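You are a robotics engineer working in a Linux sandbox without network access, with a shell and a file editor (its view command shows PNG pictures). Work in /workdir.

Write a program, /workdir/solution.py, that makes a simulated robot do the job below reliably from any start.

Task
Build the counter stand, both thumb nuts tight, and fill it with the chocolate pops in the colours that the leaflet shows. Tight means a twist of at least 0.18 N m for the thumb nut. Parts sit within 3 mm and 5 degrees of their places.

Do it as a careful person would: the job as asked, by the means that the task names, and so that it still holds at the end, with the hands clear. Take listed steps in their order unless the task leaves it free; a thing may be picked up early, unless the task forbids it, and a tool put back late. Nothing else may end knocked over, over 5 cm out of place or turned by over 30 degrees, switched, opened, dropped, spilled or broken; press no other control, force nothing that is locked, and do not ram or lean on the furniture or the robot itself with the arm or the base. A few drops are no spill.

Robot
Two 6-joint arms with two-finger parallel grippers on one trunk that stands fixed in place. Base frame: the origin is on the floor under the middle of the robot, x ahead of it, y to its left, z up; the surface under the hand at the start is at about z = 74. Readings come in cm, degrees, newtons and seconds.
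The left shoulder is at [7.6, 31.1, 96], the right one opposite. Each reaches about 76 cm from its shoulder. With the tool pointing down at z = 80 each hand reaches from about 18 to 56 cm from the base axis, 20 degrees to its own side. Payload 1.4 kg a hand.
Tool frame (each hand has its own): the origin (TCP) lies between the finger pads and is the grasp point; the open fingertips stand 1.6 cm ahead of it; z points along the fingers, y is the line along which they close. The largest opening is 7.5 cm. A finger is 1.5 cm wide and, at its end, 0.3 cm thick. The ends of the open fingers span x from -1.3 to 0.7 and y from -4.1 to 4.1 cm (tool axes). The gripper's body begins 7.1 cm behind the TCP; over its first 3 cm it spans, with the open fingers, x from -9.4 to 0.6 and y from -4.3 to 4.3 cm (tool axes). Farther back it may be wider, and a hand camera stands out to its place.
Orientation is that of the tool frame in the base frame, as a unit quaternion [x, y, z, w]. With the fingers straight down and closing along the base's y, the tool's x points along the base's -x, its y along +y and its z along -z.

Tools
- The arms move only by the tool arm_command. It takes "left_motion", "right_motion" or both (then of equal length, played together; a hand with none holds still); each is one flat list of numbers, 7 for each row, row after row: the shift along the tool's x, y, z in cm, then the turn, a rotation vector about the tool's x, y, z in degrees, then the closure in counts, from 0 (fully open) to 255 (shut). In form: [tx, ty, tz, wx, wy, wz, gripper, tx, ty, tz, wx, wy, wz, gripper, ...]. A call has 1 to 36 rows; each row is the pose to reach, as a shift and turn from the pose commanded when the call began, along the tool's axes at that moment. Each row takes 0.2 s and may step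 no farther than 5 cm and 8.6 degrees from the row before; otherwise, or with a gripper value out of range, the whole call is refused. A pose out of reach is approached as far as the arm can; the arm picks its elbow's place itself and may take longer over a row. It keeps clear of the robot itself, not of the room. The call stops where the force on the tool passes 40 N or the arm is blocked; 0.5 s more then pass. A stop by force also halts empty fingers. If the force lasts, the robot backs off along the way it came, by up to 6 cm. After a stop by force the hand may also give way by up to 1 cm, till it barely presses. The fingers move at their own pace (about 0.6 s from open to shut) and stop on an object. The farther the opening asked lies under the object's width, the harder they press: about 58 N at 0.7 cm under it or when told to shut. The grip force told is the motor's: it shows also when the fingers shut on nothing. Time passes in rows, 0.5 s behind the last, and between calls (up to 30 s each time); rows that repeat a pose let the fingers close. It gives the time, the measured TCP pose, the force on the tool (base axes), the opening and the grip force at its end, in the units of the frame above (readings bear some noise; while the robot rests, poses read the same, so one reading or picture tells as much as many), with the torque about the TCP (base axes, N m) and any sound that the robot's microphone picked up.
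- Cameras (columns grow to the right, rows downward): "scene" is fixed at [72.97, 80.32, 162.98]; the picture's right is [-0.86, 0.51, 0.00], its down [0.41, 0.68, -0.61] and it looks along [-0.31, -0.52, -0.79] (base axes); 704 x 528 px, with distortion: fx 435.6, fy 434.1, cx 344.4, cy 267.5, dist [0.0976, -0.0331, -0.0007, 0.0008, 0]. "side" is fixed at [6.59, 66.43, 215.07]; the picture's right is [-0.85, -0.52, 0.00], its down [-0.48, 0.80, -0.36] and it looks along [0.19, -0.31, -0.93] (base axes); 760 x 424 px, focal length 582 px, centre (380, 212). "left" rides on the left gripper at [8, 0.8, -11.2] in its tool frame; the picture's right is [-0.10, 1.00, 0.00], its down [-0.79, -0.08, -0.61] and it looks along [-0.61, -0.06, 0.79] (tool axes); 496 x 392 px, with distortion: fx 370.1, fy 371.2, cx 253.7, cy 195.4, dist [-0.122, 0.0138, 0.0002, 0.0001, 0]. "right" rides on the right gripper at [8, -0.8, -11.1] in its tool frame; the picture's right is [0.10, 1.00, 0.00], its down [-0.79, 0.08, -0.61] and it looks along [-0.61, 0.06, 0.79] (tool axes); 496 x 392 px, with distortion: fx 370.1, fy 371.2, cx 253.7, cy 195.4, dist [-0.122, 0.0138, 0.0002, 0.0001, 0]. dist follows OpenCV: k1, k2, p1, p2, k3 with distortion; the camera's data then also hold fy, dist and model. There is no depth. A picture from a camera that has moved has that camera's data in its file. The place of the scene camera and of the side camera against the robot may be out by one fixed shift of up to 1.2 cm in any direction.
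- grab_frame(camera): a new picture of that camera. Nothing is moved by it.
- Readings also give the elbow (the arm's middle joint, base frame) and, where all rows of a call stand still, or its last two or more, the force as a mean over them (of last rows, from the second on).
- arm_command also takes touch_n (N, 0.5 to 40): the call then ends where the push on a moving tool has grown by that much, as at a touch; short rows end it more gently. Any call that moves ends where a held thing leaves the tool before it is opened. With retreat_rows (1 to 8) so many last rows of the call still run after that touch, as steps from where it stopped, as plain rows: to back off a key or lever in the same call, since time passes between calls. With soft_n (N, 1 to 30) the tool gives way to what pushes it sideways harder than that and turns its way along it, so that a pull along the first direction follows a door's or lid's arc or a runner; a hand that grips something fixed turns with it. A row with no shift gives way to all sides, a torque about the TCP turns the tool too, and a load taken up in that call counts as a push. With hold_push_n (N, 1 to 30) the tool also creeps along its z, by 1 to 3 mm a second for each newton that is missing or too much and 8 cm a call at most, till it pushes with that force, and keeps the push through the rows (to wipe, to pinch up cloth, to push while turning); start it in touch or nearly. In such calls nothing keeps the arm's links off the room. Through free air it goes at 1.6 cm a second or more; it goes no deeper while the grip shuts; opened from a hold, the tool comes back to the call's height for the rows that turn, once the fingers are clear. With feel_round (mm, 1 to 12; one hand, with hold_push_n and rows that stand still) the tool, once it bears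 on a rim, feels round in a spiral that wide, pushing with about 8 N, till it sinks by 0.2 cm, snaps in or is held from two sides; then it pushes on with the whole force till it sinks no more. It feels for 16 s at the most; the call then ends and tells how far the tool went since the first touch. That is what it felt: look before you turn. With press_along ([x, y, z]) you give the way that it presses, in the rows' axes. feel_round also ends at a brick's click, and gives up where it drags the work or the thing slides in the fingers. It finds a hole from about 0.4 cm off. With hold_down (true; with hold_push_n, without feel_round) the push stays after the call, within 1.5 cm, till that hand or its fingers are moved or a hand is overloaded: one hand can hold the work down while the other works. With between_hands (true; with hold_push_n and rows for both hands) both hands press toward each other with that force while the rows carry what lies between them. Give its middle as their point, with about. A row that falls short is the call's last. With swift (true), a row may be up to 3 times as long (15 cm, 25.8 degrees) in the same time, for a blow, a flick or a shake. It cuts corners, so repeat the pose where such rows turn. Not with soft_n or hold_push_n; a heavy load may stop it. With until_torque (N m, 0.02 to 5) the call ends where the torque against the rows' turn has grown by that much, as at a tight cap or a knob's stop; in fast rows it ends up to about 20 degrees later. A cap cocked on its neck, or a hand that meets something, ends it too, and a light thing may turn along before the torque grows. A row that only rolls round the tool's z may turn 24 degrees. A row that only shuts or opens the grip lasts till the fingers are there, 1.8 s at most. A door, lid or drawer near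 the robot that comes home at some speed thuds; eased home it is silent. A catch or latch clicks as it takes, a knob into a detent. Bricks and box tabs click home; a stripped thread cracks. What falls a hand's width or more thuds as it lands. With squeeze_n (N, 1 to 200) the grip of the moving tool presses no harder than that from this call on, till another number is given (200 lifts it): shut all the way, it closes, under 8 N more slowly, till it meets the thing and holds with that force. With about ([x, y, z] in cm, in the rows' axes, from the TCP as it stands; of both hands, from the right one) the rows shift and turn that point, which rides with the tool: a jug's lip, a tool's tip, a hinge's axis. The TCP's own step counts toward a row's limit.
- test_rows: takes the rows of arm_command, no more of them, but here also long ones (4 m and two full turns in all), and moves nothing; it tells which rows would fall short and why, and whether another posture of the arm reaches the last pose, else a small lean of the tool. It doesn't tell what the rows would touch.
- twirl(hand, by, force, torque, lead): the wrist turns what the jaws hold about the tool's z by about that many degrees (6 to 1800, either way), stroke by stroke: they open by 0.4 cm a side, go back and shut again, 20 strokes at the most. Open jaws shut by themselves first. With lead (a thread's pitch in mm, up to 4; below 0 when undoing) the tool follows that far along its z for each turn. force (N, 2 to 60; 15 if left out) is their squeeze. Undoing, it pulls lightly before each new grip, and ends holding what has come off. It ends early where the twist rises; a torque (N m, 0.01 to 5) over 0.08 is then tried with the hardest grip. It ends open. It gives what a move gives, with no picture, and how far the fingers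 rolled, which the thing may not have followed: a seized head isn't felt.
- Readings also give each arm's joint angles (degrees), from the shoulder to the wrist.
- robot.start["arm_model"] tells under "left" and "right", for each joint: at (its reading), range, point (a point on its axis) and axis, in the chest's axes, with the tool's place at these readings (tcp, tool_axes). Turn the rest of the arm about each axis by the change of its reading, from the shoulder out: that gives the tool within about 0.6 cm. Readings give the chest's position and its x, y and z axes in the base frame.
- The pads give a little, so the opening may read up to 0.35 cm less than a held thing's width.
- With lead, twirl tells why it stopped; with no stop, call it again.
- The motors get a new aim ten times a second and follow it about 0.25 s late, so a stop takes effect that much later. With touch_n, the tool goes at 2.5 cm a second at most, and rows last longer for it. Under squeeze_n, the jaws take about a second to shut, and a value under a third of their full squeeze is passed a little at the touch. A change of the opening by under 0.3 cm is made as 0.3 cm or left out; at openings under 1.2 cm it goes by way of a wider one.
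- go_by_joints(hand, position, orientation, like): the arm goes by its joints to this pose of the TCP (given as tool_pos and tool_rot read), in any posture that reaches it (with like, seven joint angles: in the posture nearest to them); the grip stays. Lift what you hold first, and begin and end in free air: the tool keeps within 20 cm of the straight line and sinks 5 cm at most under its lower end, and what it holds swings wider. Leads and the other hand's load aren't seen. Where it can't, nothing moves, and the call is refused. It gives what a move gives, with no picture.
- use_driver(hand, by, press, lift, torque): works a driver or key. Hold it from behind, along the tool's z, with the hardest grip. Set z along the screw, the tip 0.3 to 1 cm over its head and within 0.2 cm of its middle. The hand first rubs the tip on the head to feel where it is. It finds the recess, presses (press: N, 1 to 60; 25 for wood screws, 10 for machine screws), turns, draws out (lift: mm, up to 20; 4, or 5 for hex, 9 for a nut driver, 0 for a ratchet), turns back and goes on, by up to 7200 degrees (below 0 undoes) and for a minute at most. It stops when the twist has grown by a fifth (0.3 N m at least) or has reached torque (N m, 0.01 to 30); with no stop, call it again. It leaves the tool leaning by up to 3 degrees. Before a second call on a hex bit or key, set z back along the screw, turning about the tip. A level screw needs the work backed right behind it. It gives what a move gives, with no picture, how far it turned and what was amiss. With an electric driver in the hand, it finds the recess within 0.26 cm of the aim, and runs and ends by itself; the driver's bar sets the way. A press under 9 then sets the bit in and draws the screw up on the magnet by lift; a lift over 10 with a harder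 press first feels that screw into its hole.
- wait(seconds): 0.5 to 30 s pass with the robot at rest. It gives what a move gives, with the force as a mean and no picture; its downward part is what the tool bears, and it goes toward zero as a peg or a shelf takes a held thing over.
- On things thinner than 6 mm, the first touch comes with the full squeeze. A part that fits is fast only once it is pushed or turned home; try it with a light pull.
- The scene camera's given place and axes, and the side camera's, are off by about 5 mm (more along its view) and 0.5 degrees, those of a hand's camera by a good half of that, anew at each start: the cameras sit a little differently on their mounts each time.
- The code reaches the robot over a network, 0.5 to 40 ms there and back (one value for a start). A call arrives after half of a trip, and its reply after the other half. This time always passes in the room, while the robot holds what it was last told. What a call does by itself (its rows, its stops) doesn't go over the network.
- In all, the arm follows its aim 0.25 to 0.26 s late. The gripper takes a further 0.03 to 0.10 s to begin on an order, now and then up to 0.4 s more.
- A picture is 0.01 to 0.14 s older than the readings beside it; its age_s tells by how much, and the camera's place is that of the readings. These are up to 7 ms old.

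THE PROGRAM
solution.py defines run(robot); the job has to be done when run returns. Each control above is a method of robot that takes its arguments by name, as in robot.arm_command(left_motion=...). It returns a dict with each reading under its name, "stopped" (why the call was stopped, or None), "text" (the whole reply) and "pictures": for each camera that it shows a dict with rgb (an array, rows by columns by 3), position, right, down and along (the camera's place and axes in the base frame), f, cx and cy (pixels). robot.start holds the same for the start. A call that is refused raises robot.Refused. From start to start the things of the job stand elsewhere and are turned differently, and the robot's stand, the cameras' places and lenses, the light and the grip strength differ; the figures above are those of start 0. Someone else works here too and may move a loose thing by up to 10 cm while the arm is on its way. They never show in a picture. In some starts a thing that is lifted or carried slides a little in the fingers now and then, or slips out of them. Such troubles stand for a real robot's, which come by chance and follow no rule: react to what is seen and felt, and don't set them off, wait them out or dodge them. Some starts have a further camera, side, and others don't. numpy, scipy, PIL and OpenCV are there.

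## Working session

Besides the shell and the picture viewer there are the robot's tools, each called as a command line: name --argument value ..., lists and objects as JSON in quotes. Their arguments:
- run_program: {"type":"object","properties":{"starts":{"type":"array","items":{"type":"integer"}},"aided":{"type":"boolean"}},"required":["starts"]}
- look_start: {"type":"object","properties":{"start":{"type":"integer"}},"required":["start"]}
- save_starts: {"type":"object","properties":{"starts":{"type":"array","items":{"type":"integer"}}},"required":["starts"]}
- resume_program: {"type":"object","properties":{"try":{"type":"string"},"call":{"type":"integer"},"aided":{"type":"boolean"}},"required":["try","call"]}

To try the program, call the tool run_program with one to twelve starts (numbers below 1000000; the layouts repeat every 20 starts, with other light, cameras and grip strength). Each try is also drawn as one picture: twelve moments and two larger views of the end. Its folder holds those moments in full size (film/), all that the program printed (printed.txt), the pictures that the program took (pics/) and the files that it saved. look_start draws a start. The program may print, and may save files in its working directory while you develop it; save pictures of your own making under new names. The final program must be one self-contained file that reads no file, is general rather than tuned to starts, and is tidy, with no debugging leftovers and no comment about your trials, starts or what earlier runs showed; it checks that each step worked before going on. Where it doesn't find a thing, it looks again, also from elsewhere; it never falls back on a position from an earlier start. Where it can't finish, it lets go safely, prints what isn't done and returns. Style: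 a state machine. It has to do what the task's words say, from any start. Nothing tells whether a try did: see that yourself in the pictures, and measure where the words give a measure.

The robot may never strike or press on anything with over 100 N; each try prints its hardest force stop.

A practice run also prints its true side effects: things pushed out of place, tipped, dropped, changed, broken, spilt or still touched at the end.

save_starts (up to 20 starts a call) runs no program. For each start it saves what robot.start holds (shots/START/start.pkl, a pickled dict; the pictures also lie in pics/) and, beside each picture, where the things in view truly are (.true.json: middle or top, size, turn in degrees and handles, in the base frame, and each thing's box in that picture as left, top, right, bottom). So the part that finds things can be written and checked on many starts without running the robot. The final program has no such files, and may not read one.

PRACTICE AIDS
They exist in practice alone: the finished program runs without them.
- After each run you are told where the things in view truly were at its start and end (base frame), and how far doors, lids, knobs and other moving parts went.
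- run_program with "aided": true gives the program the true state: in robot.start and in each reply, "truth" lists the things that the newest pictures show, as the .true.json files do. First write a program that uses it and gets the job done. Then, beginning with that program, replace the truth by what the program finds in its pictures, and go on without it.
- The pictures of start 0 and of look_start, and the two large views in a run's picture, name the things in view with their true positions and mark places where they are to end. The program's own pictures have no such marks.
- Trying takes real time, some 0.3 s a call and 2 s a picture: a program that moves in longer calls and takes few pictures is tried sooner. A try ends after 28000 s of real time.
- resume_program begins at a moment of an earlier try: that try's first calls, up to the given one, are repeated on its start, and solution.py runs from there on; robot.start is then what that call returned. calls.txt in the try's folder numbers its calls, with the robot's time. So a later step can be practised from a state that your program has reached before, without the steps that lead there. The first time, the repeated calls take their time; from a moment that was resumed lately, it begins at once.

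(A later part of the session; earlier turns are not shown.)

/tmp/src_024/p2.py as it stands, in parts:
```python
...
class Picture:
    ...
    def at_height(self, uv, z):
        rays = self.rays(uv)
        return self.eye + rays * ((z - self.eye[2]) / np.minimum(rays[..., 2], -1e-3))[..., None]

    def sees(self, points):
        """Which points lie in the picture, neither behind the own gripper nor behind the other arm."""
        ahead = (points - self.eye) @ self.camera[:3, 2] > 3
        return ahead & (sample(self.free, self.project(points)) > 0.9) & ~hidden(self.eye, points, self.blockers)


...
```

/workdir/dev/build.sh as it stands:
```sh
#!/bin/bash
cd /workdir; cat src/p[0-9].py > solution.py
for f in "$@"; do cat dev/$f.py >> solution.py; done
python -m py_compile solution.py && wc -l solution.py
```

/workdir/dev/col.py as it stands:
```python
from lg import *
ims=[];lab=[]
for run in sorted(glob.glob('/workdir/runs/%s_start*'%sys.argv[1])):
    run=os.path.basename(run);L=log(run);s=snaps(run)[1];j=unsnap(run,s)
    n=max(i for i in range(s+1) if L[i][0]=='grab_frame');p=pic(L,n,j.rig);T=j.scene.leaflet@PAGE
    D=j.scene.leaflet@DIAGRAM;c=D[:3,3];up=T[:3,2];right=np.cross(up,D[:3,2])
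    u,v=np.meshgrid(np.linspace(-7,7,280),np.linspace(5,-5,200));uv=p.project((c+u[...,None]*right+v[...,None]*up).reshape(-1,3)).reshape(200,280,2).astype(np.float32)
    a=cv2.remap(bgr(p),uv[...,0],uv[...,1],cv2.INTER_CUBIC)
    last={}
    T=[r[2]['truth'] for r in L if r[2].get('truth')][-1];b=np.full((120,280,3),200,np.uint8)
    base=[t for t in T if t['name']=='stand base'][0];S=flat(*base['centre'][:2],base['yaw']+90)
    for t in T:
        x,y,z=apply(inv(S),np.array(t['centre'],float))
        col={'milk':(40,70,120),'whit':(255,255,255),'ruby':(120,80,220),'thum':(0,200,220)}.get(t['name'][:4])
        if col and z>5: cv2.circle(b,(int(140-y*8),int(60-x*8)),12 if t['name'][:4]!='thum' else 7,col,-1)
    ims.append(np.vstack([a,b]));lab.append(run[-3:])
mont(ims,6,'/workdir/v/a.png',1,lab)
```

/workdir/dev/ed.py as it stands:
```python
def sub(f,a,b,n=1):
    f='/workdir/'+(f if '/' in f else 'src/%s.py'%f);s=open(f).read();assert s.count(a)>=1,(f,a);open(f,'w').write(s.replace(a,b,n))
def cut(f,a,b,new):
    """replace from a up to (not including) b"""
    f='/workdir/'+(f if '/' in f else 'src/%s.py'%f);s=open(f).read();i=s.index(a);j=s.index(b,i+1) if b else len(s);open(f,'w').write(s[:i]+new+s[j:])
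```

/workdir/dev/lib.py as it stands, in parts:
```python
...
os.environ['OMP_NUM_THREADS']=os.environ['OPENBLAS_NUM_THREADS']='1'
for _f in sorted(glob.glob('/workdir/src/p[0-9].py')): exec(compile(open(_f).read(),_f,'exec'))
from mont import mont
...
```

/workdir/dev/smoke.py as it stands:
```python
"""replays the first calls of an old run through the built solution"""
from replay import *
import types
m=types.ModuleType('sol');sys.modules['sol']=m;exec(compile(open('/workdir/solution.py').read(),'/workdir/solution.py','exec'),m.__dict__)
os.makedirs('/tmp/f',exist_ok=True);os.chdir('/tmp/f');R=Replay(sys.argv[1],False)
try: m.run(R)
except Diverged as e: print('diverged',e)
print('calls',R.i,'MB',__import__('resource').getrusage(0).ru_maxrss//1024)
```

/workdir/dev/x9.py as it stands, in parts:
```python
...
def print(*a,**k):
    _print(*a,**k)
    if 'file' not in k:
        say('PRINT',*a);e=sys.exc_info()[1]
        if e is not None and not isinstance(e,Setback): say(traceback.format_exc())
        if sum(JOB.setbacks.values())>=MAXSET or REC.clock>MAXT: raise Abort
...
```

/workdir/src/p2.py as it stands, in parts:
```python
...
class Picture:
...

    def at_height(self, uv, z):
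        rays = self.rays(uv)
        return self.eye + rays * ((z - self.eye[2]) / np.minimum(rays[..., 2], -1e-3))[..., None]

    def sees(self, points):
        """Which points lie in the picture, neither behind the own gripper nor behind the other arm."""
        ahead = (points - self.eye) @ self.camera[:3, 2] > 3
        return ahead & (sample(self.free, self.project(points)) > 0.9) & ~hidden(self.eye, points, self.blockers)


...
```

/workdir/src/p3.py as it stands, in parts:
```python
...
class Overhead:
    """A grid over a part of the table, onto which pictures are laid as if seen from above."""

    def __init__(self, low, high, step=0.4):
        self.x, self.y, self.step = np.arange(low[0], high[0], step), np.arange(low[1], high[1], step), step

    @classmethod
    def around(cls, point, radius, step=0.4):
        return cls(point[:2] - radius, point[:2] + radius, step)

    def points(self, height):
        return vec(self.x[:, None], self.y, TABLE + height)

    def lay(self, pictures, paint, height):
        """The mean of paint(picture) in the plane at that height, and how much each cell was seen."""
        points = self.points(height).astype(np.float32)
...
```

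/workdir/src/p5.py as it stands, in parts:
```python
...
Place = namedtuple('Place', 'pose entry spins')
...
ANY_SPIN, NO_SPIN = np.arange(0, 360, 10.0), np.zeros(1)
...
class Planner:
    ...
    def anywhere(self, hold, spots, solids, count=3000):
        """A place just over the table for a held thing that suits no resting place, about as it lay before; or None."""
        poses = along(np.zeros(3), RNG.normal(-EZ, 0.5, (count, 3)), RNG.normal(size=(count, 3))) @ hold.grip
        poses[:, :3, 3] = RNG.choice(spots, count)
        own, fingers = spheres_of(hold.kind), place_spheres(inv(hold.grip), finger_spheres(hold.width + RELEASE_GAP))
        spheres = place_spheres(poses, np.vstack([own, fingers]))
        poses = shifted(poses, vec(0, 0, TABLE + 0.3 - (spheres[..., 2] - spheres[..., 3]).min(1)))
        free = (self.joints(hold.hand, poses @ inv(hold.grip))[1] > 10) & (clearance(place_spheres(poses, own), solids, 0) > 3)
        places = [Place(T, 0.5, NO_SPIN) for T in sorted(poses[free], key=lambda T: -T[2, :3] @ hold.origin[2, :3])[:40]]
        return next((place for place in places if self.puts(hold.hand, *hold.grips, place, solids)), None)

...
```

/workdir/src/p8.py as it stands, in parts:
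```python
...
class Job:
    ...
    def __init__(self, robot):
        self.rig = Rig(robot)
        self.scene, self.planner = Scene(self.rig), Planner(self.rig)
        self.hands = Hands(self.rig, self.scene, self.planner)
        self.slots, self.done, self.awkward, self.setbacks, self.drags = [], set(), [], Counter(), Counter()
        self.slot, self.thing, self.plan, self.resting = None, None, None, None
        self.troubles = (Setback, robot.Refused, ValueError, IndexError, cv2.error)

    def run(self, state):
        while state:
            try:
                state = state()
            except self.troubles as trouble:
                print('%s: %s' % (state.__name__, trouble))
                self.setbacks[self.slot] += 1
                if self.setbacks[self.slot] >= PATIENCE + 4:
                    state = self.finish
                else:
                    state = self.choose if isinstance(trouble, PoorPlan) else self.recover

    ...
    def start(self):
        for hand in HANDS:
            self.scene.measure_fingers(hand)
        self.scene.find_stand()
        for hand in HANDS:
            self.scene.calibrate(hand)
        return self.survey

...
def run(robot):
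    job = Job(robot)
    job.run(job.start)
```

```bash
cd /workdir/dev; cat > tmp.py <<'E'
from ed import *
sub('p5',"""        places = [Place(T, 0.5, NO_SPIN) for T in sorted(poses[free], key=lambda T: -T[2, :3] @ hold.origin[2, :3])[:40]]
""","""        ranked = sorted(poses[free], key=lambda T: 0.2 * T[2, 3] - T[2, :3] @ hold.origin[2, :3])
        places = [Place(T, 0.5, NO_SPIN) for T in ranked[:40]]
""")
sub('p8',"""        self.troubles = (Setback, robot.Refused, ValueError, IndexError, cv2.error)
""","")
sub('p8',"""    def run(self, state):
        while state:""","""    def run(self, state):
        \"\"\"Goes from state to state. A refused call or a fit that breaks down counts as a setback, too.\"\"\"
        while state:""")
sub('p8',"except self.troubles as trouble","except Exception as trouble",5)
E
python tmp.py; cat > lint.py <<'E'
import ast,re,glob,collections,sys
src=''.join(open(f).read() for f in sorted(glob.glob('/workdir/src/p[0-9].py')))
tree=ast.parse(src);words=collections.Counter(re.findall(r'[A-Za-z_]\w*',re.sub(r'""".*?"""|#[^\n]*','',src,flags=re.S)))
for n in ast.walk(tree):
    if isinstance(n,(ast.FunctionDef,ast.ClassDef)) and words[n.name]<2 and not n.name.startswith('__'): print('unused def',n.name)
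    if isinstance(n,ast.FunctionDef):
        st={x.id for x in ast.walk(n) if isinstance(x,ast.Name) and isinstance(x.ctx,ast.Store)}|{a.arg for a in n.args.args}
        ld={x.id for x in ast.walk(n) if isinstance(x,ast.Name) and isinstance(x.ctx,ast.Load)}
        for v in st-ld-{'_','self'}: print('unused var',n.name,v)
    if isinstance(n,(ast.Import,ast.ImportFrom)):
        for a in n.names:
            if words[a.asname or a.name]<2: print('unused import',a.name)
    if isinstance(n,ast.Attribute) and isinstance(n.ctx,ast.Store) and words[n.attr]<2: print('unused attr',n.attr)
for n in tree.body:
    if isinstance(n,ast.Assign):
        for x in ast.walk(n):
            if isinstance(x,ast.Name) and isinstance(x.ctx,ast.Store) and words[x.id]<2: print('unused const',x.id)
attrs=collections.Counter(x.attr for x in ast.walk(tree) if isinstance(x,ast.Attribute))
for c in tree.body:
    if isinstance(c,ast.ClassDef):
        for f in c.body:
            if isinstance(f,ast.FunctionDef) and not attrs[f.name] and not f.name.startswith('__'): print('unused method',c.name,f.name)
L=src.split('\n');W=int(sys.argv[1]) if sys.argv[1:] else 120
print(len(L),'lines; over',W,':',sum(len(l)>W for l in L),'max',max(map(len,L)))
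for m in re.finditer(r'\n{4,}',src): print('blank run at',src[:m.start()].count('\n'))
for m in re.finditer(r'[^\n]\n\n?(def |class |@|# ---)',src):
    if not src[:m.start()+1].split('\n')[-1].startswith(('@','# ')): print('few blanks at',src[:m.end()].count('\n'),m[1])
E
python lint.py; python lint.py 130
```

```text
unused def at_height
unused method Picture at_height
unused method Overhead around
2535 lines; over 120 : 35 max 130
blank run at 774
few blanks at 1013 # ---
few blanks at 1623 # ---
unused def at_height
unused method Picture at_height
unused method Overhead around
2535 lines; over 130 : 0 max 130
blank run at 774
few blanks at 1013 # ---
few blanks at 1623 # ---
```

```bash
cd /workdir/dev; cat > tmp.py <<'E'
from ed import *
import re,glob
cut('p2',"    def at_height(","    def sees(","")
cut('p3',"    @classmethod\n    def around","    def points(","")
for k,f in enumerate(sorted(glob.glob('/workdir/src/p[0-9].py'))):
    s=open(f).read().strip('\n');s=re.sub(r'\n{4,}','\n\n\n',s);open(f,'w').write(('\n\n' if k else '')+s+'\n')
E
python tmp.py; python lint.py 130; ./build.sh dbg x9; grep -n "around\|at_height" dbg.py x9.py dry.py smoke.py; (python dry.py 3 > /tmp/d3.txt 2>&1 & python dry.py 6 > /tmp/d6.txt 2>&1; wait); tail -4 /tmp/d3.txt /tmp/d6.txt | cut -c1-200; python smoke.py 018_start125 2>&1 | tail -3 | cut -c1-200
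```

```text
2528 lines; over 130 : 0 max 130
2661 solution.py
diverged call 38 differs
calls 38 MB 170
tail: option used in invalid context -- 4
```

```bash
for f in /tmp/d3.txt /tmp/d6.txt; do tail -n 4 $f | cut -c1-200; done
```

```text
The stand is built and filled.
3 robot s 910 cpu 61
The stand is built and filled.
6 robot s 844 cpu 36
```

run_program --starts '[182,183,184,185,186,187,188,190,192,193,194,195]' --aided true

```text
start 182: the program ran to its end; ended at 2030 s after 1281 calls; force stops 0; side effects: none; picture: runs/025_start182/film.png
truly, at the start (base frame, cm): stand base middle [50.8, 20.6, 78.7], turned -90.0 degrees; stand shelf middle [34.4, 15.0, 76.6], turned -92.0 degrees; wooden pillar middle [61.3, 7.0, 76.5], turned -102.0 degrees; wooden pillar middle [51.3, -22.5, 76.5], turned -75.0 degrees; milk chocolate pop middle [64.5, 28.7, 75.4], turned -63.0 degrees; white chocolate pop middle [36.7, -5.0, 74.9], turned 118.0 degrees; ruby chocolate pop middle [36.5, -26.0, 74.9], turned -94.0 degrees; milk chocolate pop middle [62.0, 40.9, 74.9], turned -99.0 degrees; white chocolate pop middle [32.4, 45.4, 74.9], turned 72.0 degrees; ruby chocolate pop middle [53.2, -5.0, 75.0], turned 42.0 degrees; milk chocolate pop middle [56.7, 47.3, 74.9], turned -101.0 degrees; white chocolate pop middle [48.5, 42.1, 74.9], turned -85.0 degrees; ruby chocolate pop middle [32.7, -19.2, 74.9], turned -137.0 degrees; thumb nut middle [75.4, 45.5, 74.8], turned 127.0 degrees; thumb nut middle [57.3, -3.6, 74.8], turned 40.0 degrees; drying block middle [46.5, -12.5, 75.3], turned -90.0 degrees
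truly, at the end (base frame, cm): stand base middle [51.3, 20.5, 78.7], turned -92.0 degrees; stand shelf middle [55.6, 20.2, 82.6], turned -92.0 degrees; wooden pillar middle [56.1, 32.7, 78.7], turned -71.0 degrees; wooden pillar middle [55.1, 7.8, 78.7], turned -92.0 degrees; milk chocolate pop middle [55.9, 22.6, 86.6], turned -23.0 degrees; white chocolate pop middle [46.4, 9.9, 80.6], turned 137.0 degrees; ruby chocolate pop middle [56.1, 28.0, 86.6], turned 10.0 degrees; milk chocolate pop middle [47.0, 15.0, 80.7], turned 6.0 degrees; white chocolate pop middle [47.5, 25.7, 80.7], turned 23.0 degrees; ruby chocolate pop middle [47.4, 20.7, 80.7], turned 72.0 degrees; milk chocolate pop middle [47.5, 31.1, 80.7], turned -97.0 degrees; white chocolate pop middle [55.3, 17.2, 86.6], turned 9.0 degrees; ruby chocolate pop middle [54.9, 11.9, 86.6], turned 1.0 degrees; thumb nut middle [56.0, 32.8, 83.0], turned 113.0 degrees; thumb nut middle [55.1, 7.8, 83.0], turned 17.0 degrees; drying block middle [47.3, 55.4, 75.3], turned -84.0 degrees
pick: stopped in row 6 (right hand): the held thing left the tool
The stand is built and filled.

start 183: the program ran to its end; ended at 2062 s after 1223 calls; force stops 0; side effects: none; picture: runs/025_start183/film.png
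truly, at the start (base frame, cm): stand base middle [42.5, 28.5, 78.7], turned -91.0 degrees; stand shelf middle [27.7, 27.9, 76.6], turned 90.0 degrees; wooden pillar middle [59.8, 46.5, 76.5], turned -28.0 degrees; wooden pillar middle [36.2, -20.0, 76.5], turned -98.0 degrees; milk chocolate pop middle [37.3, 49.6, 74.9], turned 52.0 degrees; white chocolate pop middle [31.5, 6.7, 74.9], turned -90.0 degrees; ruby chocolate pop middle [47.7, -14.8, 74.9], turned -96.0 degrees; milk chocolate pop middle [56.8, 35.4, 74.9], turned 76.0 degrees; white chocolate pop middle [33.0, 78.0, 74.9], turned -144.0 degrees; ruby chocolate pop middle [62.8, 6.2, 74.9], turned -84.0 degrees; milk chocolate pop middle [45.9, 76.6, 74.9], turned -72.0 degrees; white chocolate pop middle [59.3, 57.5, 74.9], turned 94.0 degrees; ruby chocolate pop middle [55.3, 25.4, 74.9], turned -160.0 degrees; thumb nut middle [56.4, 70.7, 74.8], turned 176.0 degrees; thumb nut middle [40.2, 9.4, 74.8], turned 96.0 degrees; drying block middle [43.5, -4.7, 75.3], turned -86.0 degrees
truly, at the end (base frame, cm): stand base middle [42.5, 28.6, 78.7], turned -93.0 degrees; stand shelf middle [46.7, 28.5, 82.6], turned -93.0 degrees; wooden pillar middle [47.3, 40.9, 78.7], turned -40.0 degrees; wooden pillar middle [46.2, 15.9, 78.7], turned -31.0 degrees; milk chocolate pop middle [38.6, 39.4, 80.7], turned 34.0 degrees; white chocolate pop middle [46.8, 26.1, 86.6], turned 83.0 degrees; ruby chocolate pop middle [38.5, 28.9, 80.7], turned 0.0 degrees; milk chocolate pop middle [38.4, 23.3, 80.7], turned 5.0 degrees; white chocolate pop middle [37.8, 18.2, 80.7], turned 165.0 degrees; ruby chocolate pop middle [46.5, 20.1, 86.6], turned 4.0 degrees; milk chocolate pop middle [46.5, 30.9, 86.6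], turned 2.0 degrees; white chocolate pop middle [38.2, 34.2, 80.6], turned 167.0 degrees; ruby chocolate pop middle [47.1, 36.2, 86.6], turned 23.0 degrees; thumb nut middle [46.1, 15.9, 83.0], turned 134.0 degrees; thumb nut middle [47.3, 40.9, 83.0], turned 178.0 degrees; shelf rest middle [29.6, 27.6, 74.6], turned -85.0 degrees
put: stopped in row 12 (right hand): the held thing left the tool
set_down: stopped in row 21 (left hand): the held thing left the tool
The stand is built and filled.

start 184: the program ran to its end; ended at 1819 s after 1133 calls; force stops 0; side effects: none; picture: runs/025_start184/film.png
truly, at the start (base frame, cm): stand base middle [44.0, 10.0, 78.7], turned -90.0 degrees; stand shelf middle [31.5, 6.8, 76.6], turned -92.0 degrees; wooden pillar middle [62.1, 9.4, 76.5], turned 128.0 degrees; wooden pillar middle [60.8, -4.7, 76.5], turned 40.0 degrees; milk chocolate pop middle [41.5, 32.7, 74.9], turned 114.0 degrees; white chocolate pop middle [52.1, -32.4, 74.9], turned -60.0 degrees; ruby chocolate pop middle [55.4, 3.5, 74.9], turned -177.0 degrees; milk chocolate pop middle [42.5, 41.4, 76.5], turned 177.0 degrees; white chocolate pop middle [28.8, 35.5, 74.9], turned 99.0 degrees; ruby chocolate pop middle [49.5, -12.2, 74.9], turned -149.0 degrees; milk chocolate pop middle [29.2, 28.5, 74.9], turned -142.0 degrees; white chocolate pop middle [59.2, 20.0, 74.9], turned 155.0 degrees; ruby chocolate pop middle [35.0, -12.1, 74.9], turned 83.0 degrees; thumb nut middle [53.9, 28.8, 74.8], turned -28.0 degrees; thumb nut middle [39.2, -38.1, 74.8], turned -151.0 degrees; drying block middle [41.7, -25.3, 75.3], turned -94.0 degrees
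truly, at the end (base frame, cm): stand base middle [44.3, 10.1, 78.7], turned -91.0 degrees; stand shelf middle [48.5, 10.0, 82.6], turned -91.0 degrees; wooden pillar middle [48.7, 22.5, 78.7], turned 107.0 degrees; wooden pillar middle [48.2, -2.4, 78.7], turned 41.0 degrees; milk chocolate pop middle [40.3, 20.8, 80.7], turned 41.0 degrees; white chocolate pop middle [48.2, 7.0, 86.6], turned 57.0 degrees; ruby chocolate pop middle [48.4, 1.5, 86.6], turned -21.0 degrees; milk chocolate pop middle [49.0, 12.7, 86.6], turned 97.0 degrees; white chocolate pop middle [40.5, 15.5, 80.7], turned 100.0 degrees; ruby chocolate pop middle [40.3, 10.2, 80.7], turned 134.0 degrees; milk chocolate pop middle [40.3, 4.7, 80.6], turned 82.0 degrees; white chocolate pop middle [39.5, -0.5, 80.6], turned 138.0 degrees; ruby chocolate pop middle [49.0, 17.9, 86.6], turned 102.0 degrees; thumb nut middle [48.7, 22.5, 83.0], turned -57.0 degrees; thumb nut middle [48.3, -2.5, 83.0], turned -70.0 degrees; drying block middle [47.1, 47.0, 75.3], turned -103.0 degrees
The stand is built and filled.

start 185: the program ran to its end; ended at 1812 s after 1085 calls; force stops 0; side effects: none; picture: runs/025_start185/film.png
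truly, at the start (base frame, cm): stand base middle [44.0, 40.0, 78.7], turned -90.0 degrees; stand shelf middle [28.5, 28.2, 76.4], turned -89.0 degrees; wooden pillar middle [56.1, 41.0, 76.5], turned 168.0 degrees; wooden pillar middle [54.0, 28.3, 76.5], turned 164.0 degrees; milk chocolate pop middle [58.4, 55.9, 74.9], turned -69.0 degrees; white chocolate pop middle [26.6, 9.2, 74.9], turned 10.0 degrees; ruby chocolate pop middle [29.9, -2.6, 74.9], turned 138.0 degrees; milk chocolate pop middle [35.7, 61.3, 74.9], turned -62.0 degrees; white chocolate pop middle [26.1, 75.5, 74.9], turned 160.0 degrees; ruby chocolate pop middle [45.9, -7.7, 74.9], turned 36.0 degrees; milk chocolate pop middle [26.4, 64.8, 74.9], turned -22.0 degrees; white chocolate pop middle [30.9, 86.6, 74.9], turned 93.0 degrees; ruby chocolate pop middle [59.2, 25.3, 74.9], turned -2.0 degrees; thumb nut middle [46.7, 86.2, 74.8], turned 7.0 degrees; thumb nut middle [40.8, 16.2, 74.8], turned 82.0 degrees; drying block middle [41.5, 7.5, 75.3], turned -90.0 degrees
truly, at the end (base frame, cm): stand base middle [44.0, 40.0, 78.7], turned -90.0 degrees; stand shelf middle [48.2, 40.0, 82.6], turned 89.0 degrees; wooden pillar middle [48.1, 27.4, 78.7], turned 157.0 degrees; wooden pillar middle [48.3, 52.5, 78.7], turned -157.0 degrees; milk chocolate pop middle [40.0, 34.7, 80.7], turned 169.0 degrees; white chocolate pop middle [47.9, 37.0, 86.6], turned 76.0 degrees; ruby chocolate pop middle [48.1, 48.4, 86.6], turned -162.0 degrees; milk chocolate pop middle [39.9, 50.5, 80.6], turned 45.0 degrees; white chocolate pop middle [39.6, 45.7, 80.6], turned -176.0 degrees; ruby chocolate pop middle [39.8, 39.7, 80.6], turned -169.0 degrees; milk chocolate pop middle [47.9, 42.8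, 86.6], turned -177.0 degrees; white chocolate pop middle [39.5, 29.0, 80.7], turned -2.0 degrees; ruby chocolate pop middle [48.5, 31.9, 86.6], turned 110.0 degrees; thumb nut middle [48.3, 52.5, 83.0], turned 1.0 degrees; thumb nut middle [48.1, 27.5, 83.0], turned 127.0 degrees; plain end wall middle [30.3, -65.5, 76.9], turned -90.0 degrees
The stand is built and filled.

start 186: the program ran to its end; ended at 1693 s after 1025 calls; force stops 0; side effects: none; picture: runs/025_start186/film.png
truly, at the start (base frame, cm): stand base middle [48.0, 29.3, 78.7], turned -90.0 degrees; stand shelf middle [34.9, 26.0, 76.6], turned -84.0 degrees; wooden pillar middle [58.9, 37.8, 76.5], turned 8.0 degrees; wooden pillar middle [45.6, -23.9, 76.5], turned -63.0 degrees; milk chocolate pop middle [59.7, 30.8, 74.9], turned 15.0 degrees; white chocolate pop middle [63.7, 1.2, 74.9], turned 7.0 degrees; ruby chocolate pop middle [62.5, 14.9, 74.9], turned -58.0 degrees; milk chocolate pop middle [40.8, 47.9, 76.2], turned -150.0 degrees; white chocolate pop middle [46.0, 73.3, 74.9], turned 9.0 degrees; ruby chocolate pop middle [38.6, -1.1, 74.9], turned -101.0 degrees; milk chocolate pop middle [72.4, 54.3, 74.9], turned 9.0 degrees; white chocolate pop middle [66.5, 53.9, 74.9], turned -140.0 degrees; ruby chocolate pop middle [48.3, -15.7, 74.9], turned -88.0 degrees; thumb nut middle [29.4, 48.7, 74.8], turned 9.0 degrees; thumb nut middle [47.5, 7.1, 74.8], turned -116.0 degrees; drying block middle [46.5, -7.5, 75.3], turned -90.0 degrees
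truly, at the end (base frame, cm): stand base middle [47.8, 29.3, 78.7], turned -90.0 degrees; stand shelf middle [52.0, 29.3, 82.6], turned 90.0 degrees; wooden pillar middle [52.0, 41.9, 78.7], turned 9.0 degrees; wooden pillar middle [52.0, 16.9, 78.7], turned 27.0 degrees; milk chocolate pop middle [51.7, 31.7, 86.6], turned 51.0 degrees; white chocolate pop middle [43.2, 18.6, 80.6], turned 63.0 degrees; ruby chocolate pop middle [51.7, 21.5, 86.6], turned 163.0 degrees; milk chocolate pop middle [43.4, 39.9, 80.7], turned -121.0 degrees; white chocolate pop middle [51.9, 26.2, 86.6], turned 51.0 degrees; ruby chocolate pop middle [43.9, 29.4, 80.7], turned 15.0 degrees; milk chocolate pop middle [43.3, 23.7, 80.6], turned -45.0 degrees; white chocolate pop middle [43.5, 34.4, 80.6], turned 111.0 degrees; ruby chocolate pop middle [52.3, 37.2, 86.6], turned 31.0 degrees; thumb nut middle [52.1, 41.8, 83.0], turned 31.0 degrees; thumb nut middle [52.0, 16.8, 83.0], turned -134.0 degrees; drying block middle [46.5, 57.5, 75.3], turned -90.0 degrees
The stand is built and filled.

start 187: the program ran to its end; ended at 1674 s after 1001 calls; force stops 0; side effects: none; picture: runs/025_start187/film.png
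truly, at the start (base frame, cm): stand base middle [43.7, 7.7, 78.7], turned -88.0 degrees; stand shelf middle [30.8, 11.5, 76.6], turned -93.0 degrees; wooden pillar middle [49.4, 56.2, 76.5], turned -159.0 degrees; wooden pillar middle [32.1, -12.0, 76.5], turned 125.0 degrees; milk chocolate pop middle [38.8, 53.1, 74.9], turned -24.0 degrees; white chocolate pop middle [25.4, -31.7, 74.7], turned 43.0 degrees; ruby chocolate pop middle [60.1, -5.0, 74.9], turned 28.0 degrees; milk chocolate pop middle [44.4, 33.5, 74.9], turned -108.0 degrees; white chocolate pop middle [58.8, 47.5, 74.9], turned -58.0 degrees; ruby chocolate pop middle [40.9, -32.7, 74.9], turned -11.0 degrees; milk chocolate pop middle [55.6, 38.0, 74.9], turned -30.0 degrees; white chocolate pop middle [60.5, 18.6, 74.9], turned 57.0 degrees; ruby chocolate pop middle [45.8, -12.3, 74.9], turned -96.0 degrees; thumb nut middle [57.9, 8.8, 74.8], turned 33.0 degrees; thumb nut middle [46.3, -38.5, 74.8], turned -90.0 degrees; drying block middle [41.5, -22.5, 75.3], turned -90.0 degrees
truly, at the end (base frame, cm): stand base middle [43.6, 7.7, 78.7], turned -88.0 degrees; stand shelf middle [47.9, 7.8, 82.6], turned -88.0 degrees; wooden pillar middle [48.3, -4.7, 78.7], turned 134.0 degrees; wooden pillar middle [47.4, 20.4, 78.7], turned 179.0 degrees; milk chocolate pop middle [47.9, 10.9, 86.6], turned 124.0 degrees; white chocolate pop middle [48.3, 5.2, 86.6], turned 115.0 degrees; ruby chocolate pop middle [39.7, 7.2, 80.6], turned 53.0 degrees; milk chocolate pop middle [39.1, 18.1, 80.7], turned -78.0 degrees; white chocolate pop middle [40.2, -3.4, 80.6], turned 59.0 degrees; ruby chocolate pop middle [47.5, 15.5, 86.6], turned 71.0 degrees; milk chocolate pop middle [39.3, 2.2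, 80.7], turned 126.0 degrees; white chocolate pop middle [39.4, 13.2, 80.6], turned 121.0 degrees; ruby chocolate pop middle [48.1, -0.7, 86.6], turned 51.0 degrees; thumb nut middle [47.4, 20.3, 83.0], turned 55.0 degrees; thumb nut middle [48.3, -4.7, 83.0], turned -96.0 degrees; drying block middle [41.5, 42.5, 75.3], turned -90.0 degrees
The stand is built and filled.

start 188: the program ran to its end; ended at 3000 s after 1776 calls; force stops 0; side effects: pop milk on the floor; picture: runs/025_start188/film.png
truly, at the start (base frame, cm): stand base middle [50.0, 16.2, 78.7], turned -97.0 degrees; stand shelf middle [34.5, 15.7, 76.6], turned -97.0 degrees; wooden pillar middle [37.9, 33.4, 76.5], turned -137.0 degrees; wooden pillar middle [65.2, 10.4, 76.5], turned -57.0 degrees; milk chocolate pop middle [52.0, 59.7, 74.9], turned 119.0 degrees; white chocolate pop middle [62.6, -2.0, 74.9], turned 174.0 degrees; ruby chocolate pop middle [37.9, -5.7, 74.9], turned -14.0 degrees; milk chocolate pop middle [65.1, 46.0, 74.9], turned -99.0 degrees; white chocolate pop middle [41.6, 60.9, 74.9], turned 17.0 degrees; ruby chocolate pop middle [30.4, -9.1, 74.9], turned -22.0 degrees; milk chocolate pop middle [54.2, 53.9, 74.9], turned 86.0 degrees; white chocolate pop middle [36.1, 33.9, 77.7], turned 97.0 degrees; ruby chocolate pop middle [45.7, -35.3, 74.9], turned -174.0 degrees; thumb nut middle [74.4, 54.2, 74.8], turned -153.0 degrees; thumb nut middle [67.2, -17.0, 74.8], turned -141.0 degrees; drying block middle [46.5, -17.5, 75.3], turned -90.0 degrees
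truly, at the end (base frame, cm): stand base middle [50.0, 16.2, 78.7], turned -98.0 degrees; stand shelf middle [54.1, 15.6, 82.6], turned 82.0 degrees; wooden pillar middle [52.5, 3.3, 78.7], turned 99.0 degrees; wooden pillar middle [55.8, 28.0, 78.7], turned -13.0 degrees; milk chocolate pop middle [44.9, 11.1, 80.7], turned -17.0 degrees; white chocolate pop middle [44.4, 6.4, 80.7], turned 146.0 degrees; ruby chocolate pop middle [55.4, 23.3, 86.6], turned 19.0 degrees; milk chocolate pop middle [54.5, 18.7, 86.6], turned -31.0 degrees; white chocolate pop middle [53.5, 13.2, 86.6], turned -4.0 degrees; ruby chocolate pop middle [52.8, 8.0, 86.6], turned -168.0 degrees; milk chocolate pop middle [12.9, 101.2, 0.9], turned -91.0 degrees; white chocolate pop middle [36.2, 34.1, 77.7], turned 103.0 degrees; ruby chocolate pop middle [46.0, 16.6, 80.7], turned 102.0 degrees; thumb nut middle [52.5, 3.2, 83.0], turned 124.0 degrees; thumb nut middle [55.8, 28.0, 83.0], turned -154.0 degrees; drying block middle [46.5, -17.5, 75.3], turned -90.0 degrees
put: stopped in row 11 (left hand): the held thing left the tool
set_down: the milk is not where it was
choose: no milk was found
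choose: no milk was found
pick: the milk is not where it was
choose: no milk was found
choose: no milk was found
choose: no milk was found
choose: no milk was found
choose: no milk was found

start 190: the program ran to its end; ended at 1874 s after 1170 calls; force stops 0; side effects: none; picture: runs/025_start190/film.png
truly, at the start (base frame, cm): stand base middle [50.3, 7.6, 78.7], turned -89.0 degrees; stand shelf middle [37.9, 11.1, 76.6], turned -91.0 degrees; wooden pillar middle [62.5, 34.8, 76.5], turned -145.0 degrees; wooden pillar middle [40.5, -32.8, 76.5], turned 156.0 degrees; milk chocolate pop middle [62.6, 20.0, 74.9], turned 171.0 degrees; white chocolate pop middle [32.0, -8.6, 74.9], turned 120.0 degrees; ruby chocolate pop middle [31.7, -14.6, 74.8], turned 104.0 degrees; milk chocolate pop middle [34.8, 33.0, 74.9], turned -134.0 degrees; white chocolate pop middle [71.5, 43.2, 74.9], turned -122.0 degrees; ruby chocolate pop middle [64.2, 4.7, 74.9], turned -123.0 degrees; milk chocolate pop middle [50.2, 51.7, 75.0], turned -178.0 degrees; white chocolate pop middle [52.0, 30.4, 74.9], turned 33.0 degrees; ruby chocolate pop middle [30.6, -27.3, 74.7], turned 47.0 degrees; thumb nut middle [37.3, 51.1, 74.8], turned 108.0 degrees; thumb nut middle [58.3, -13.0, 74.8], turned 12.0 degrees; drying block middle [46.5, 42.5, 75.3], turned -90.0 degrees
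truly, at the end (base frame, cm): stand base middle [50.6, 7.7, 78.7], turned -91.0 degrees; stand shelf middle [54.8, 7.6, 82.6], turned 89.0 degrees; wooden pillar middle [55.1, 20.2, 78.7], turned -157.0 degrees; wooden pillar middle [54.6, -4.8, 78.7], turned 137.0 degrees; milk chocolate pop middle [46.1, 2.6, 80.6], turned 134.0 degrees; white chocolate pop middle [54.4, 4.9, 86.6], turned 138.0 degrees; ruby chocolate pop middle [46.7, 7.7, 80.7], turned 102.0 degrees; milk chocolate pop middle [46.4, 18.2, 80.6], turned 11.0 degrees; white chocolate pop middle [45.9, -3.0, 80.6], turned 129.0 degrees; ruby chocolate pop middle [54.4, -0.9, 86.6], turned -24.0 degrees; milk chocolate pop middle [54.9, 10.7, 86.6], turned 158.0 degrees; white chocolate pop middle [46.2, 12.9, 80.6], turned -1.0 degrees; ruby chocolate pop middle [55.2, 15.4, 86.6], turned 88.0 degrees; thumb nut middle [55.0, 20.1, 83.0], turned 97.0 degrees; thumb nut middle [54.6, -4.9, 83.0], turned -1.0 degrees; drying block middle [46.5, 42.5, 75.3], turned -90.0 degrees
pick: stopped in row 6 (left hand): the held thing left the tool
The stand is built and filled.

start 192: the program ran to its end; ended at 1758 s after 1078 calls; force stops 0; side effects: none; picture: runs/025_start192/film.png
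truly, at the start (base frame, cm): stand base middle [49.8, 29.9, 78.7], turned -80.0 degrees; stand shelf middle [31.0, 33.7, 76.6], turned -90.0 degrees; wooden pillar middle [50.2, 50.0, 76.5], turned -143.0 degrees; wooden pillar middle [58.1, 3.6, 76.5], turned 178.0 degrees; milk chocolate pop middle [46.3, 56.5, 74.9], turned 80.0 degrees; white chocolate pop middle [25.7, -5.3, 74.9], turned 178.0 degrees; ruby chocolate pop middle [51.4, -15.0, 74.9], turned 69.0 degrees; milk chocolate pop middle [60.0, 70.3, 74.9], turned 44.0 degrees; white chocolate pop middle [40.6, 76.7, 74.9], turned 138.0 degrees; ruby chocolate pop middle [48.3, 7.7, 74.9], turned 76.0 degrees; milk chocolate pop middle [58.2, 56.2, 74.9], turned -137.0 degrees; white chocolate pop middle [39.2, 49.8, 74.9], turned 99.0 degrees; ruby chocolate pop middle [40.2, -18.2, 74.9], turned 1.0 degrees; thumb nut middle [36.8, 43.4, 74.8], turned -41.0 degrees; thumb nut middle [39.7, 9.9, 74.8], turned -173.0 degrees; drying block middle [41.5, -2.5, 75.3], turned -90.0 degrees
truly, at the end (base frame, cm): stand base middle [49.6, 29.7, 78.7], turned -80.0 degrees; stand shelf middle [53.7, 30.3, 82.6], turned -80.0 degrees; wooden pillar middle [51.6, 42.7, 78.7], turned -151.0 degrees; wooden pillar middle [56.0, 18.2, 78.7], turned -167.0 degrees; milk chocolate pop middle [53.1, 32.6, 86.6], turned -12.0 degrees; white chocolate pop middle [54.6, 27.7, 86.6], turned 23.0 degrees; ruby chocolate pop middle [45.2, 28.6, 80.6], turned 122.0 degrees; milk chocolate pop middle [43.5, 39.2, 80.6], turned -14.0 degrees; white chocolate pop middle [44.6, 33.9, 80.6], turned 24.0 degrees; ruby chocolate pop middle [51.9, 38.3, 86.6], turned 46.0 degrees; milk chocolate pop middle [46.7, 23.9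, 80.7], turned 135.0 degrees; white chocolate pop middle [47.5, 18.0, 80.6], turned 36.0 degrees; ruby chocolate pop middle [54.9, 22.6, 86.6], turned 143.0 degrees; thumb nut middle [56.0, 18.1, 83.0], turned -65.0 degrees; thumb nut middle [51.5, 42.7, 83.0], turned -140.0 degrees; shelf rest middle [30.3, 28.8, 74.6], turned -82.0 degrees
screw: the fingers did not close on the nut
The stand is built and filled.

start 193: the program ran to its end; ended at 2238 s after 1286 calls; force stops 0; side effects: none; picture: runs/025_start193/film.png
truly, at the start (base frame, cm): stand base middle [44.0, 30.0, 78.7], turned -90.0 degrees; stand shelf middle [27.8, 28.1, 76.6], turned 78.0 degrees; wooden pillar middle [34.2, 77.0, 76.5], turned -27.0 degrees; wooden pillar middle [42.8, -18.8, 76.5], turned 46.0 degrees; milk chocolate pop middle [36.6, 53.6, 77.4], turned -17.0 degrees; white chocolate pop middle [26.4, 0.5, 74.9], turned 14.0 degrees; ruby chocolate pop middle [31.1, -13.7, 74.9], turned 79.0 degrees; milk chocolate pop middle [57.7, 36.5, 74.9], turned 165.0 degrees; white chocolate pop middle [39.0, 50.8, 74.9], turned -140.0 degrees; ruby chocolate pop middle [25.5, 7.6, 74.8], turned 42.0 degrees; milk chocolate pop middle [46.5, 75.3, 74.9], turned -139.0 degrees; white chocolate pop middle [63.1, 52.1, 74.9], turned 58.0 degrees; ruby chocolate pop middle [58.2, 18.0, 74.9], turned 102.0 degrees; thumb nut middle [31.0, 54.3, 74.8], turned 0.0 degrees; thumb nut middle [52.1, -16.7, 74.8], turned 35.0 degrees; drying block middle [41.5, -2.5, 75.3], turned -90.0 degrees
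truly, at the end (base frame, cm): stand base middle [44.0, 29.9, 78.7], turned -90.0 degrees; stand shelf middle [48.2, 29.9, 82.6], turned -89.0 degrees; wooden pillar middle [48.2, 42.5, 78.7], turned -74.0 degrees; wooden pillar middle [48.3, 17.4, 78.7], turned 47.0 degrees; milk chocolate pop middle [39.8, 24.9, 80.6], turned -46.0 degrees; white chocolate pop middle [39.5, 19.0, 80.6], turned 82.0 degrees; ruby chocolate pop middle [47.7, 38.0, 86.6], turned 77.0 degrees; milk chocolate pop middle [48.3, 33.0, 86.6], turned 158.0 degrees; white chocolate pop middle [47.9, 27.5, 86.6], turned 176.0 degrees; ruby chocolate pop middle [48.3, 21.4, 86.6], turned 87.0 degrees; milk chocolate pop middle [39.9, 40.5, 80.7], turned -151.0 degrees; white chocolate pop middle [39.9, 35.0, 80.7], turned -32.0 degrees; ruby chocolate pop middle [40.0, 30.2, 80.6], turned -68.0 degrees; thumb nut middle [48.1, 42.4, 83.0], turned 11.0 degrees; thumb nut middle [48.3, 17.4, 83.0], turned 17.0 degrees; shelf rest middle [28.9, 27.9, 74.6], turned -87.0 degrees
pick: the milk is not where it was
pick: the fingers were held up on their way to the milk
pick: the fingers did not close on the ruby
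The stand is built and filled.

start 194: the program ran to its end; ended at 2251 s after 1353 calls; force stops 0; side effects: none; picture: runs/025_start194/film.png
truly, at the start (base frame, cm): stand base middle [49.0, 25.0, 78.7], turned -90.0 degrees; stand shelf middle [37.1, 23.2, 76.6], turned -87.0 degrees; wooden pillar middle [59.1, 16.7, 76.5], turned 66.0 degrees; wooden pillar middle [50.9, 3.0, 76.5], turned 19.0 degrees; milk chocolate pop middle [46.6, 48.3, 74.9], turned 101.0 degrees; white chocolate pop middle [40.1, -20.9, 74.9], turned 111.0 degrees; ruby chocolate pop middle [51.4, -19.5, 74.9], turned 60.0 degrees; milk chocolate pop middle [63.5, 27.2, 74.9], turned -172.0 degrees; white chocolate pop middle [33.8, 44.5, 74.9], turned 121.0 degrees; ruby chocolate pop middle [47.7, -13.0, 74.9], turned -110.0 degrees; milk chocolate pop middle [76.2, 48.7, 74.9], turned 52.0 degrees; white chocolate pop middle [66.2, 44.5, 74.9], turned -177.0 degrees; ruby chocolate pop middle [68.0, -15.5, 74.9], turned -65.0 degrees; thumb nut middle [48.0, 71.1, 74.8], turned 69.0 degrees; thumb nut middle [44.0, 4.9, 74.8], turned 173.0 degrees; drying block middle [46.5, 57.5, 75.3], turned -90.0 degrees
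truly, at the end (base frame, cm): stand base middle [48.9, 25.2, 78.7], turned -91.0 degrees; stand shelf middle [53.1, 25.2, 82.6], turned 89.0 degrees; wooden pillar middle [52.8, 12.6, 78.7], turned 46.0 degrees; wooden pillar middle [53.4, 37.7, 78.7], turned 58.0 degrees; milk chocolate pop middle [44.8, 20.2, 80.6], turned 122.0 degrees; white chocolate pop middle [44.8, 14.4, 80.6], turned 105.0 degrees; ruby chocolate pop middle [53.6, 33.5, 86.6], turned 177.0 degrees; milk chocolate pop middle [53.0, 28.3, 86.6], turned 165.0 degrees; white chocolate pop middle [53.0, 22.1, 86.6], turned 54.0 degrees; ruby chocolate pop middle [52.9, 17.5, 86.6], turned 1.0 degrees; milk chocolate pop middle [44.6, 35.9, 80.6], turned 76.0 degrees; white chocolate pop middle [45.0, 30.8, 80.7], turned 160.0 degrees; ruby chocolate pop middle [45.0, 25.3, 80.6], turned 95.0 degrees; thumb nut middle [52.8, 12.6, 83.0], turned 0.0 degrees; thumb nut middle [53.4, 37.6, 83.0], turned -145.0 degrees; drying block middle [46.5, 57.5, 75.3], turned -90.0 degrees
pick: the nut is not where it was
pick: stopped in row 5 (left hand): the held thing left the tool
pick: stopped in row 6 (left hand): the held thing left the tool
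The stand is built and filled.

start 195: the program ran to its end; ended at 1580 s after 982 calls; force stops 0; side effects: none; picture: runs/025_start195/film.png
truly, at the start (base frame, cm): stand base middle [44.0, 10.0, 78.7], turned -90.0 degrees; stand shelf middle [30.2, 9.4, 76.6], turned -99.0 degrees; wooden pillar middle [62.5, 11.9, 76.5], turned 30.0 degrees; wooden pillar middle [32.2, -13.6, 76.5], turned -150.0 degrees; milk chocolate pop middle [55.5, 20.2, 74.9], turned 172.0 degrees; white chocolate pop middle [41.3, -9.9, 74.9], turned 99.0 degrees; ruby chocolate pop middle [43.3, -38.3, 74.9], turned 117.0 degrees; milk chocolate pop middle [35.8, 34.9, 74.9], turned -108.0 degrees; white chocolate pop middle [37.9, 29.9, 74.9], turned -55.0 degrees; ruby chocolate pop middle [50.7, -14.8, 74.9], turned -72.0 degrees; milk chocolate pop middle [53.6, 39.1, 76.5], turned 25.0 degrees; white chocolate pop middle [44.1, 51.1, 76.5], turned -26.0 degrees; ruby chocolate pop middle [59.1, -2.7, 74.9], turned 73.0 degrees; thumb nut middle [55.1, 4.4, 74.8], turned 113.0 degrees; thumb nut middle [62.6, -15.4, 74.8], turned 113.0 degrees; drying block middle [41.5, -22.5, 75.3], turned -90.0 degrees
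truly, at the end (base frame, cm): stand base middle [44.1, 9.9, 78.7], turned -91.0 degrees; stand shelf middle [48.3, 9.8, 82.6], turned -91.0 degrees; wooden pillar middle [48.2, -2.7, 78.7], turned 7.0 degrees; wooden pillar middle [48.6, 22.4, 78.7], turned -89.0 degrees; milk chocolate pop middle [40.3, 20.6, 80.7], turned 41.0 degrees; white chocolate pop middle [40.1, 15.5, 80.7], turned 88.0 degrees; ruby chocolate pop middle [48.4, 1.7, 86.7], turned 118.0 degrees; milk chocolate pop middle [39.9, 4.2, 80.6], turned -4.0 degrees; white chocolate pop middle [39.9, -0.5, 80.7], turned -149.0 degrees; ruby chocolate pop middle [39.6, 10.1, 80.6], turned 77.0 degrees; milk chocolate pop middle [48.1, 12.2, 86.6], turned -24.0 degrees; white chocolate pop middle [48.6, 6.8, 86.6], turned -169.0 degrees; ruby chocolate pop middle [48.8, 17.6, 86.6], turned 62.0 degrees; thumb nut middle [48.5, 22.4, 83.0], turned 82.0 degrees; thumb nut middle [48.2, -2.6, 83.0], turned 113.0 degrees; drying block middle [41.3, 45.9, 75.3], turned -98.0 degrees
put: no place to look from
The stand is built and filled.
```

```bash
cd /workdir/dev; python col.py 025 | tail -13 | cut -c1-120; cd ../runs/025_start188; grep -E "PLAN|PRINT|STOCK|gap (left|right) \(0," dbg.txt | grep -v "(0, 40)" | awk -F'[[ ]' '$2>=500' | cut -c1-260 | head -60
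```

```text
[548 926s] PLAN drag nut [73.89 54.58 74.8 ] [-5.64 -2.04 -0.  ] tilt 64
[609 1021s] STOCK [('ruby', [37.4, -8.4, 75.7], 0.79), ('ruby', [29.6, -11.8, 75.8], 0.75), ('ruby', [45.8, -32.2, 75.6], 0.85), ('white', [42.2, 58.4, 75.7], 0.73), ('white', [63.1, 1.1, 75.4], 0.83), ('nut', [70.9, 53.5, 74.8], 0.85), ('milk', [54.3, 61.4, 7
[609 1021s] PLAN nut [70.9  53.45 74.8 ] left 9.31  w 2.80 tilt 55 55
[844 1417s] PLAN ruby [ 29.57 -11.78  75.5 ] right 35.02  w 3.00 tilt 52 41
[853 1436s]   gap right (0, 5) 2.99 3.50
[890 1490s] PLAN white [42.2  58.41 75.5 ] left 35.26  w 3.00 tilt 42 42
[896 1502s]   gap left (0, 5) 2.86 8.90
[936 1558s] PLAN milk [61.18 45.87 75.5 ] left 30.81  w 3.00 tilt 52 56
[943 1573s]   gap left (0, 5) 2.89 7.10
[947 1579s] PRINT put: stopped in row 11 (left hand): the held thing left the tool
[1010 1677s] STOCK [('ruby', [45.7, -32.3, 75.5], 0.86), ('white', [63.1, 1.1, 75.4], 0.75), ('ruby', [37.4, -8.3, 75.6], 0.79), ('milk', [56.8, 54.0, 75.4], 0.7), ('white', [36.5, 36.1, 75.9], 0.75), ('milk', [60.5, 45.2, 75.5], 0.65), ('milk', [54.3, 61.5, 7
[1010 1677s] PLAN milk [60.49 45.18 75.5 ] left 35.00  w 3.00 tilt 42 44
[1017 1709s]   gap left (0, 5) 2.91 6.70
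[1059 1771s] PLAN ruby [37.43 -8.28 75.5 ] left 31.36  w 3.00 tilt 28 57
[1070 1794s]   gap left (0, 5) 2.96 7.30
[1114 1854s] PLAN white [63.06  1.06 75.5 ] left 30.68  w 3.00 tilt 50 36
[1125 1897s]   gap left (0, 5) 2.87 7.10
[1169 1966s] PLAN milk [56.82 54.04 75.5 ] left 46.11 relay w 3.00 tilt 36 43
[1178 1986s]   gap left (0, 5) 2.92 21.00
[1201 2021s] PRINT set_down: the milk is not where it was
[1252 2097s] STOCK [('ruby', [45.7, -32.3, 75.6], 0.83), ('white', [36.5, 36.1, 75.6], 0.68), ('milk', [54.2, 61.4, 75.5], 0.62)] 2730 [] ppsnnrwmrwmrmw
[1252 2097s] PLAN milk [54.24 61.37 75.5 ] left 47.38 relay w 3.00 tilt 43 36
[1258 2131s]   gap left (0, 5) 2.87 9.30
[1276 2152s] PLAN milk [37.34 73.33 75.5 ] left 37.09  w 3.00 tilt 52 31
[1282 2166s]   gap left (0, 5) 2.94 6.90
[1319 2211s] PLAN ruby [ 45.72 -32.3   75.5 ] right 32.93  w 3.00 tilt 21 60
[1325 2222s]   gap right (0, 5) 2.96 6.80
[1359 2266s] PRINT choose: no milk was found
[1423 2376s] STOCK [('white', [36.5, 36.1, 75.7], 0.72)] 2868 [] ppsnnrwmrwmrmw
[1423 2376s] PRINT choose: no milk was found
[1481 2488s] STOCK [('white', [36.6, 36.1, 75.6], 0.74), ('milk', [69.3, -10.4, 83.4], 0.31)] 2895 [] ppsnnrwmrwmrmw
[1481 2488s] PLAN milk [ 69.32 -10.37  83.43] right 39.03 relay w 3.00 tilt 57 53
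[1488 2518s] PRINT pick: the milk is not where it was
[1558 2622s] STOCK [('white', [36.5, 36.2, 75.6], 0.8)] 2867 [] ppsnnrwmrwmrmw
[1558 2622s] PRINT choose: no milk was found
[1606 2704s] STOCK [('white', [36.5, 36.1, 75.6], 0.78)] 2775 [] ppsnnrwmrwmrmw
[1606 2704s] PRINT choose: no milk was found
[1657 2783s] STOCK [('white', [36.5, 36.1, 75.8], 0.76)] 2829 [] ppsnnrwmrwmrmw
[1657 2783s] PRINT choose: no milk was found
[1723 2913s] STOCK [('white', [36.5, 36.2, 75.6], 0.75), ('white', [70.0, -43.5, 83.1], 0.36), ('white', [75.8, -47.8, 81.0], 0.31), ('ruby', [81.3, -47.1, 82.2], 0.39)] 2827 ['ruby'] ppsnnrwmrwmrmw
[1723 2913s] PRINT choose: no milk was found
[1776 3000s] STOCK [('white', [36.5, 36.1, 75.6], 0.73)] 2772 [] ppsnnrwmrwmrmw
[1776 3000s] PRINT choose: no milk was found
```

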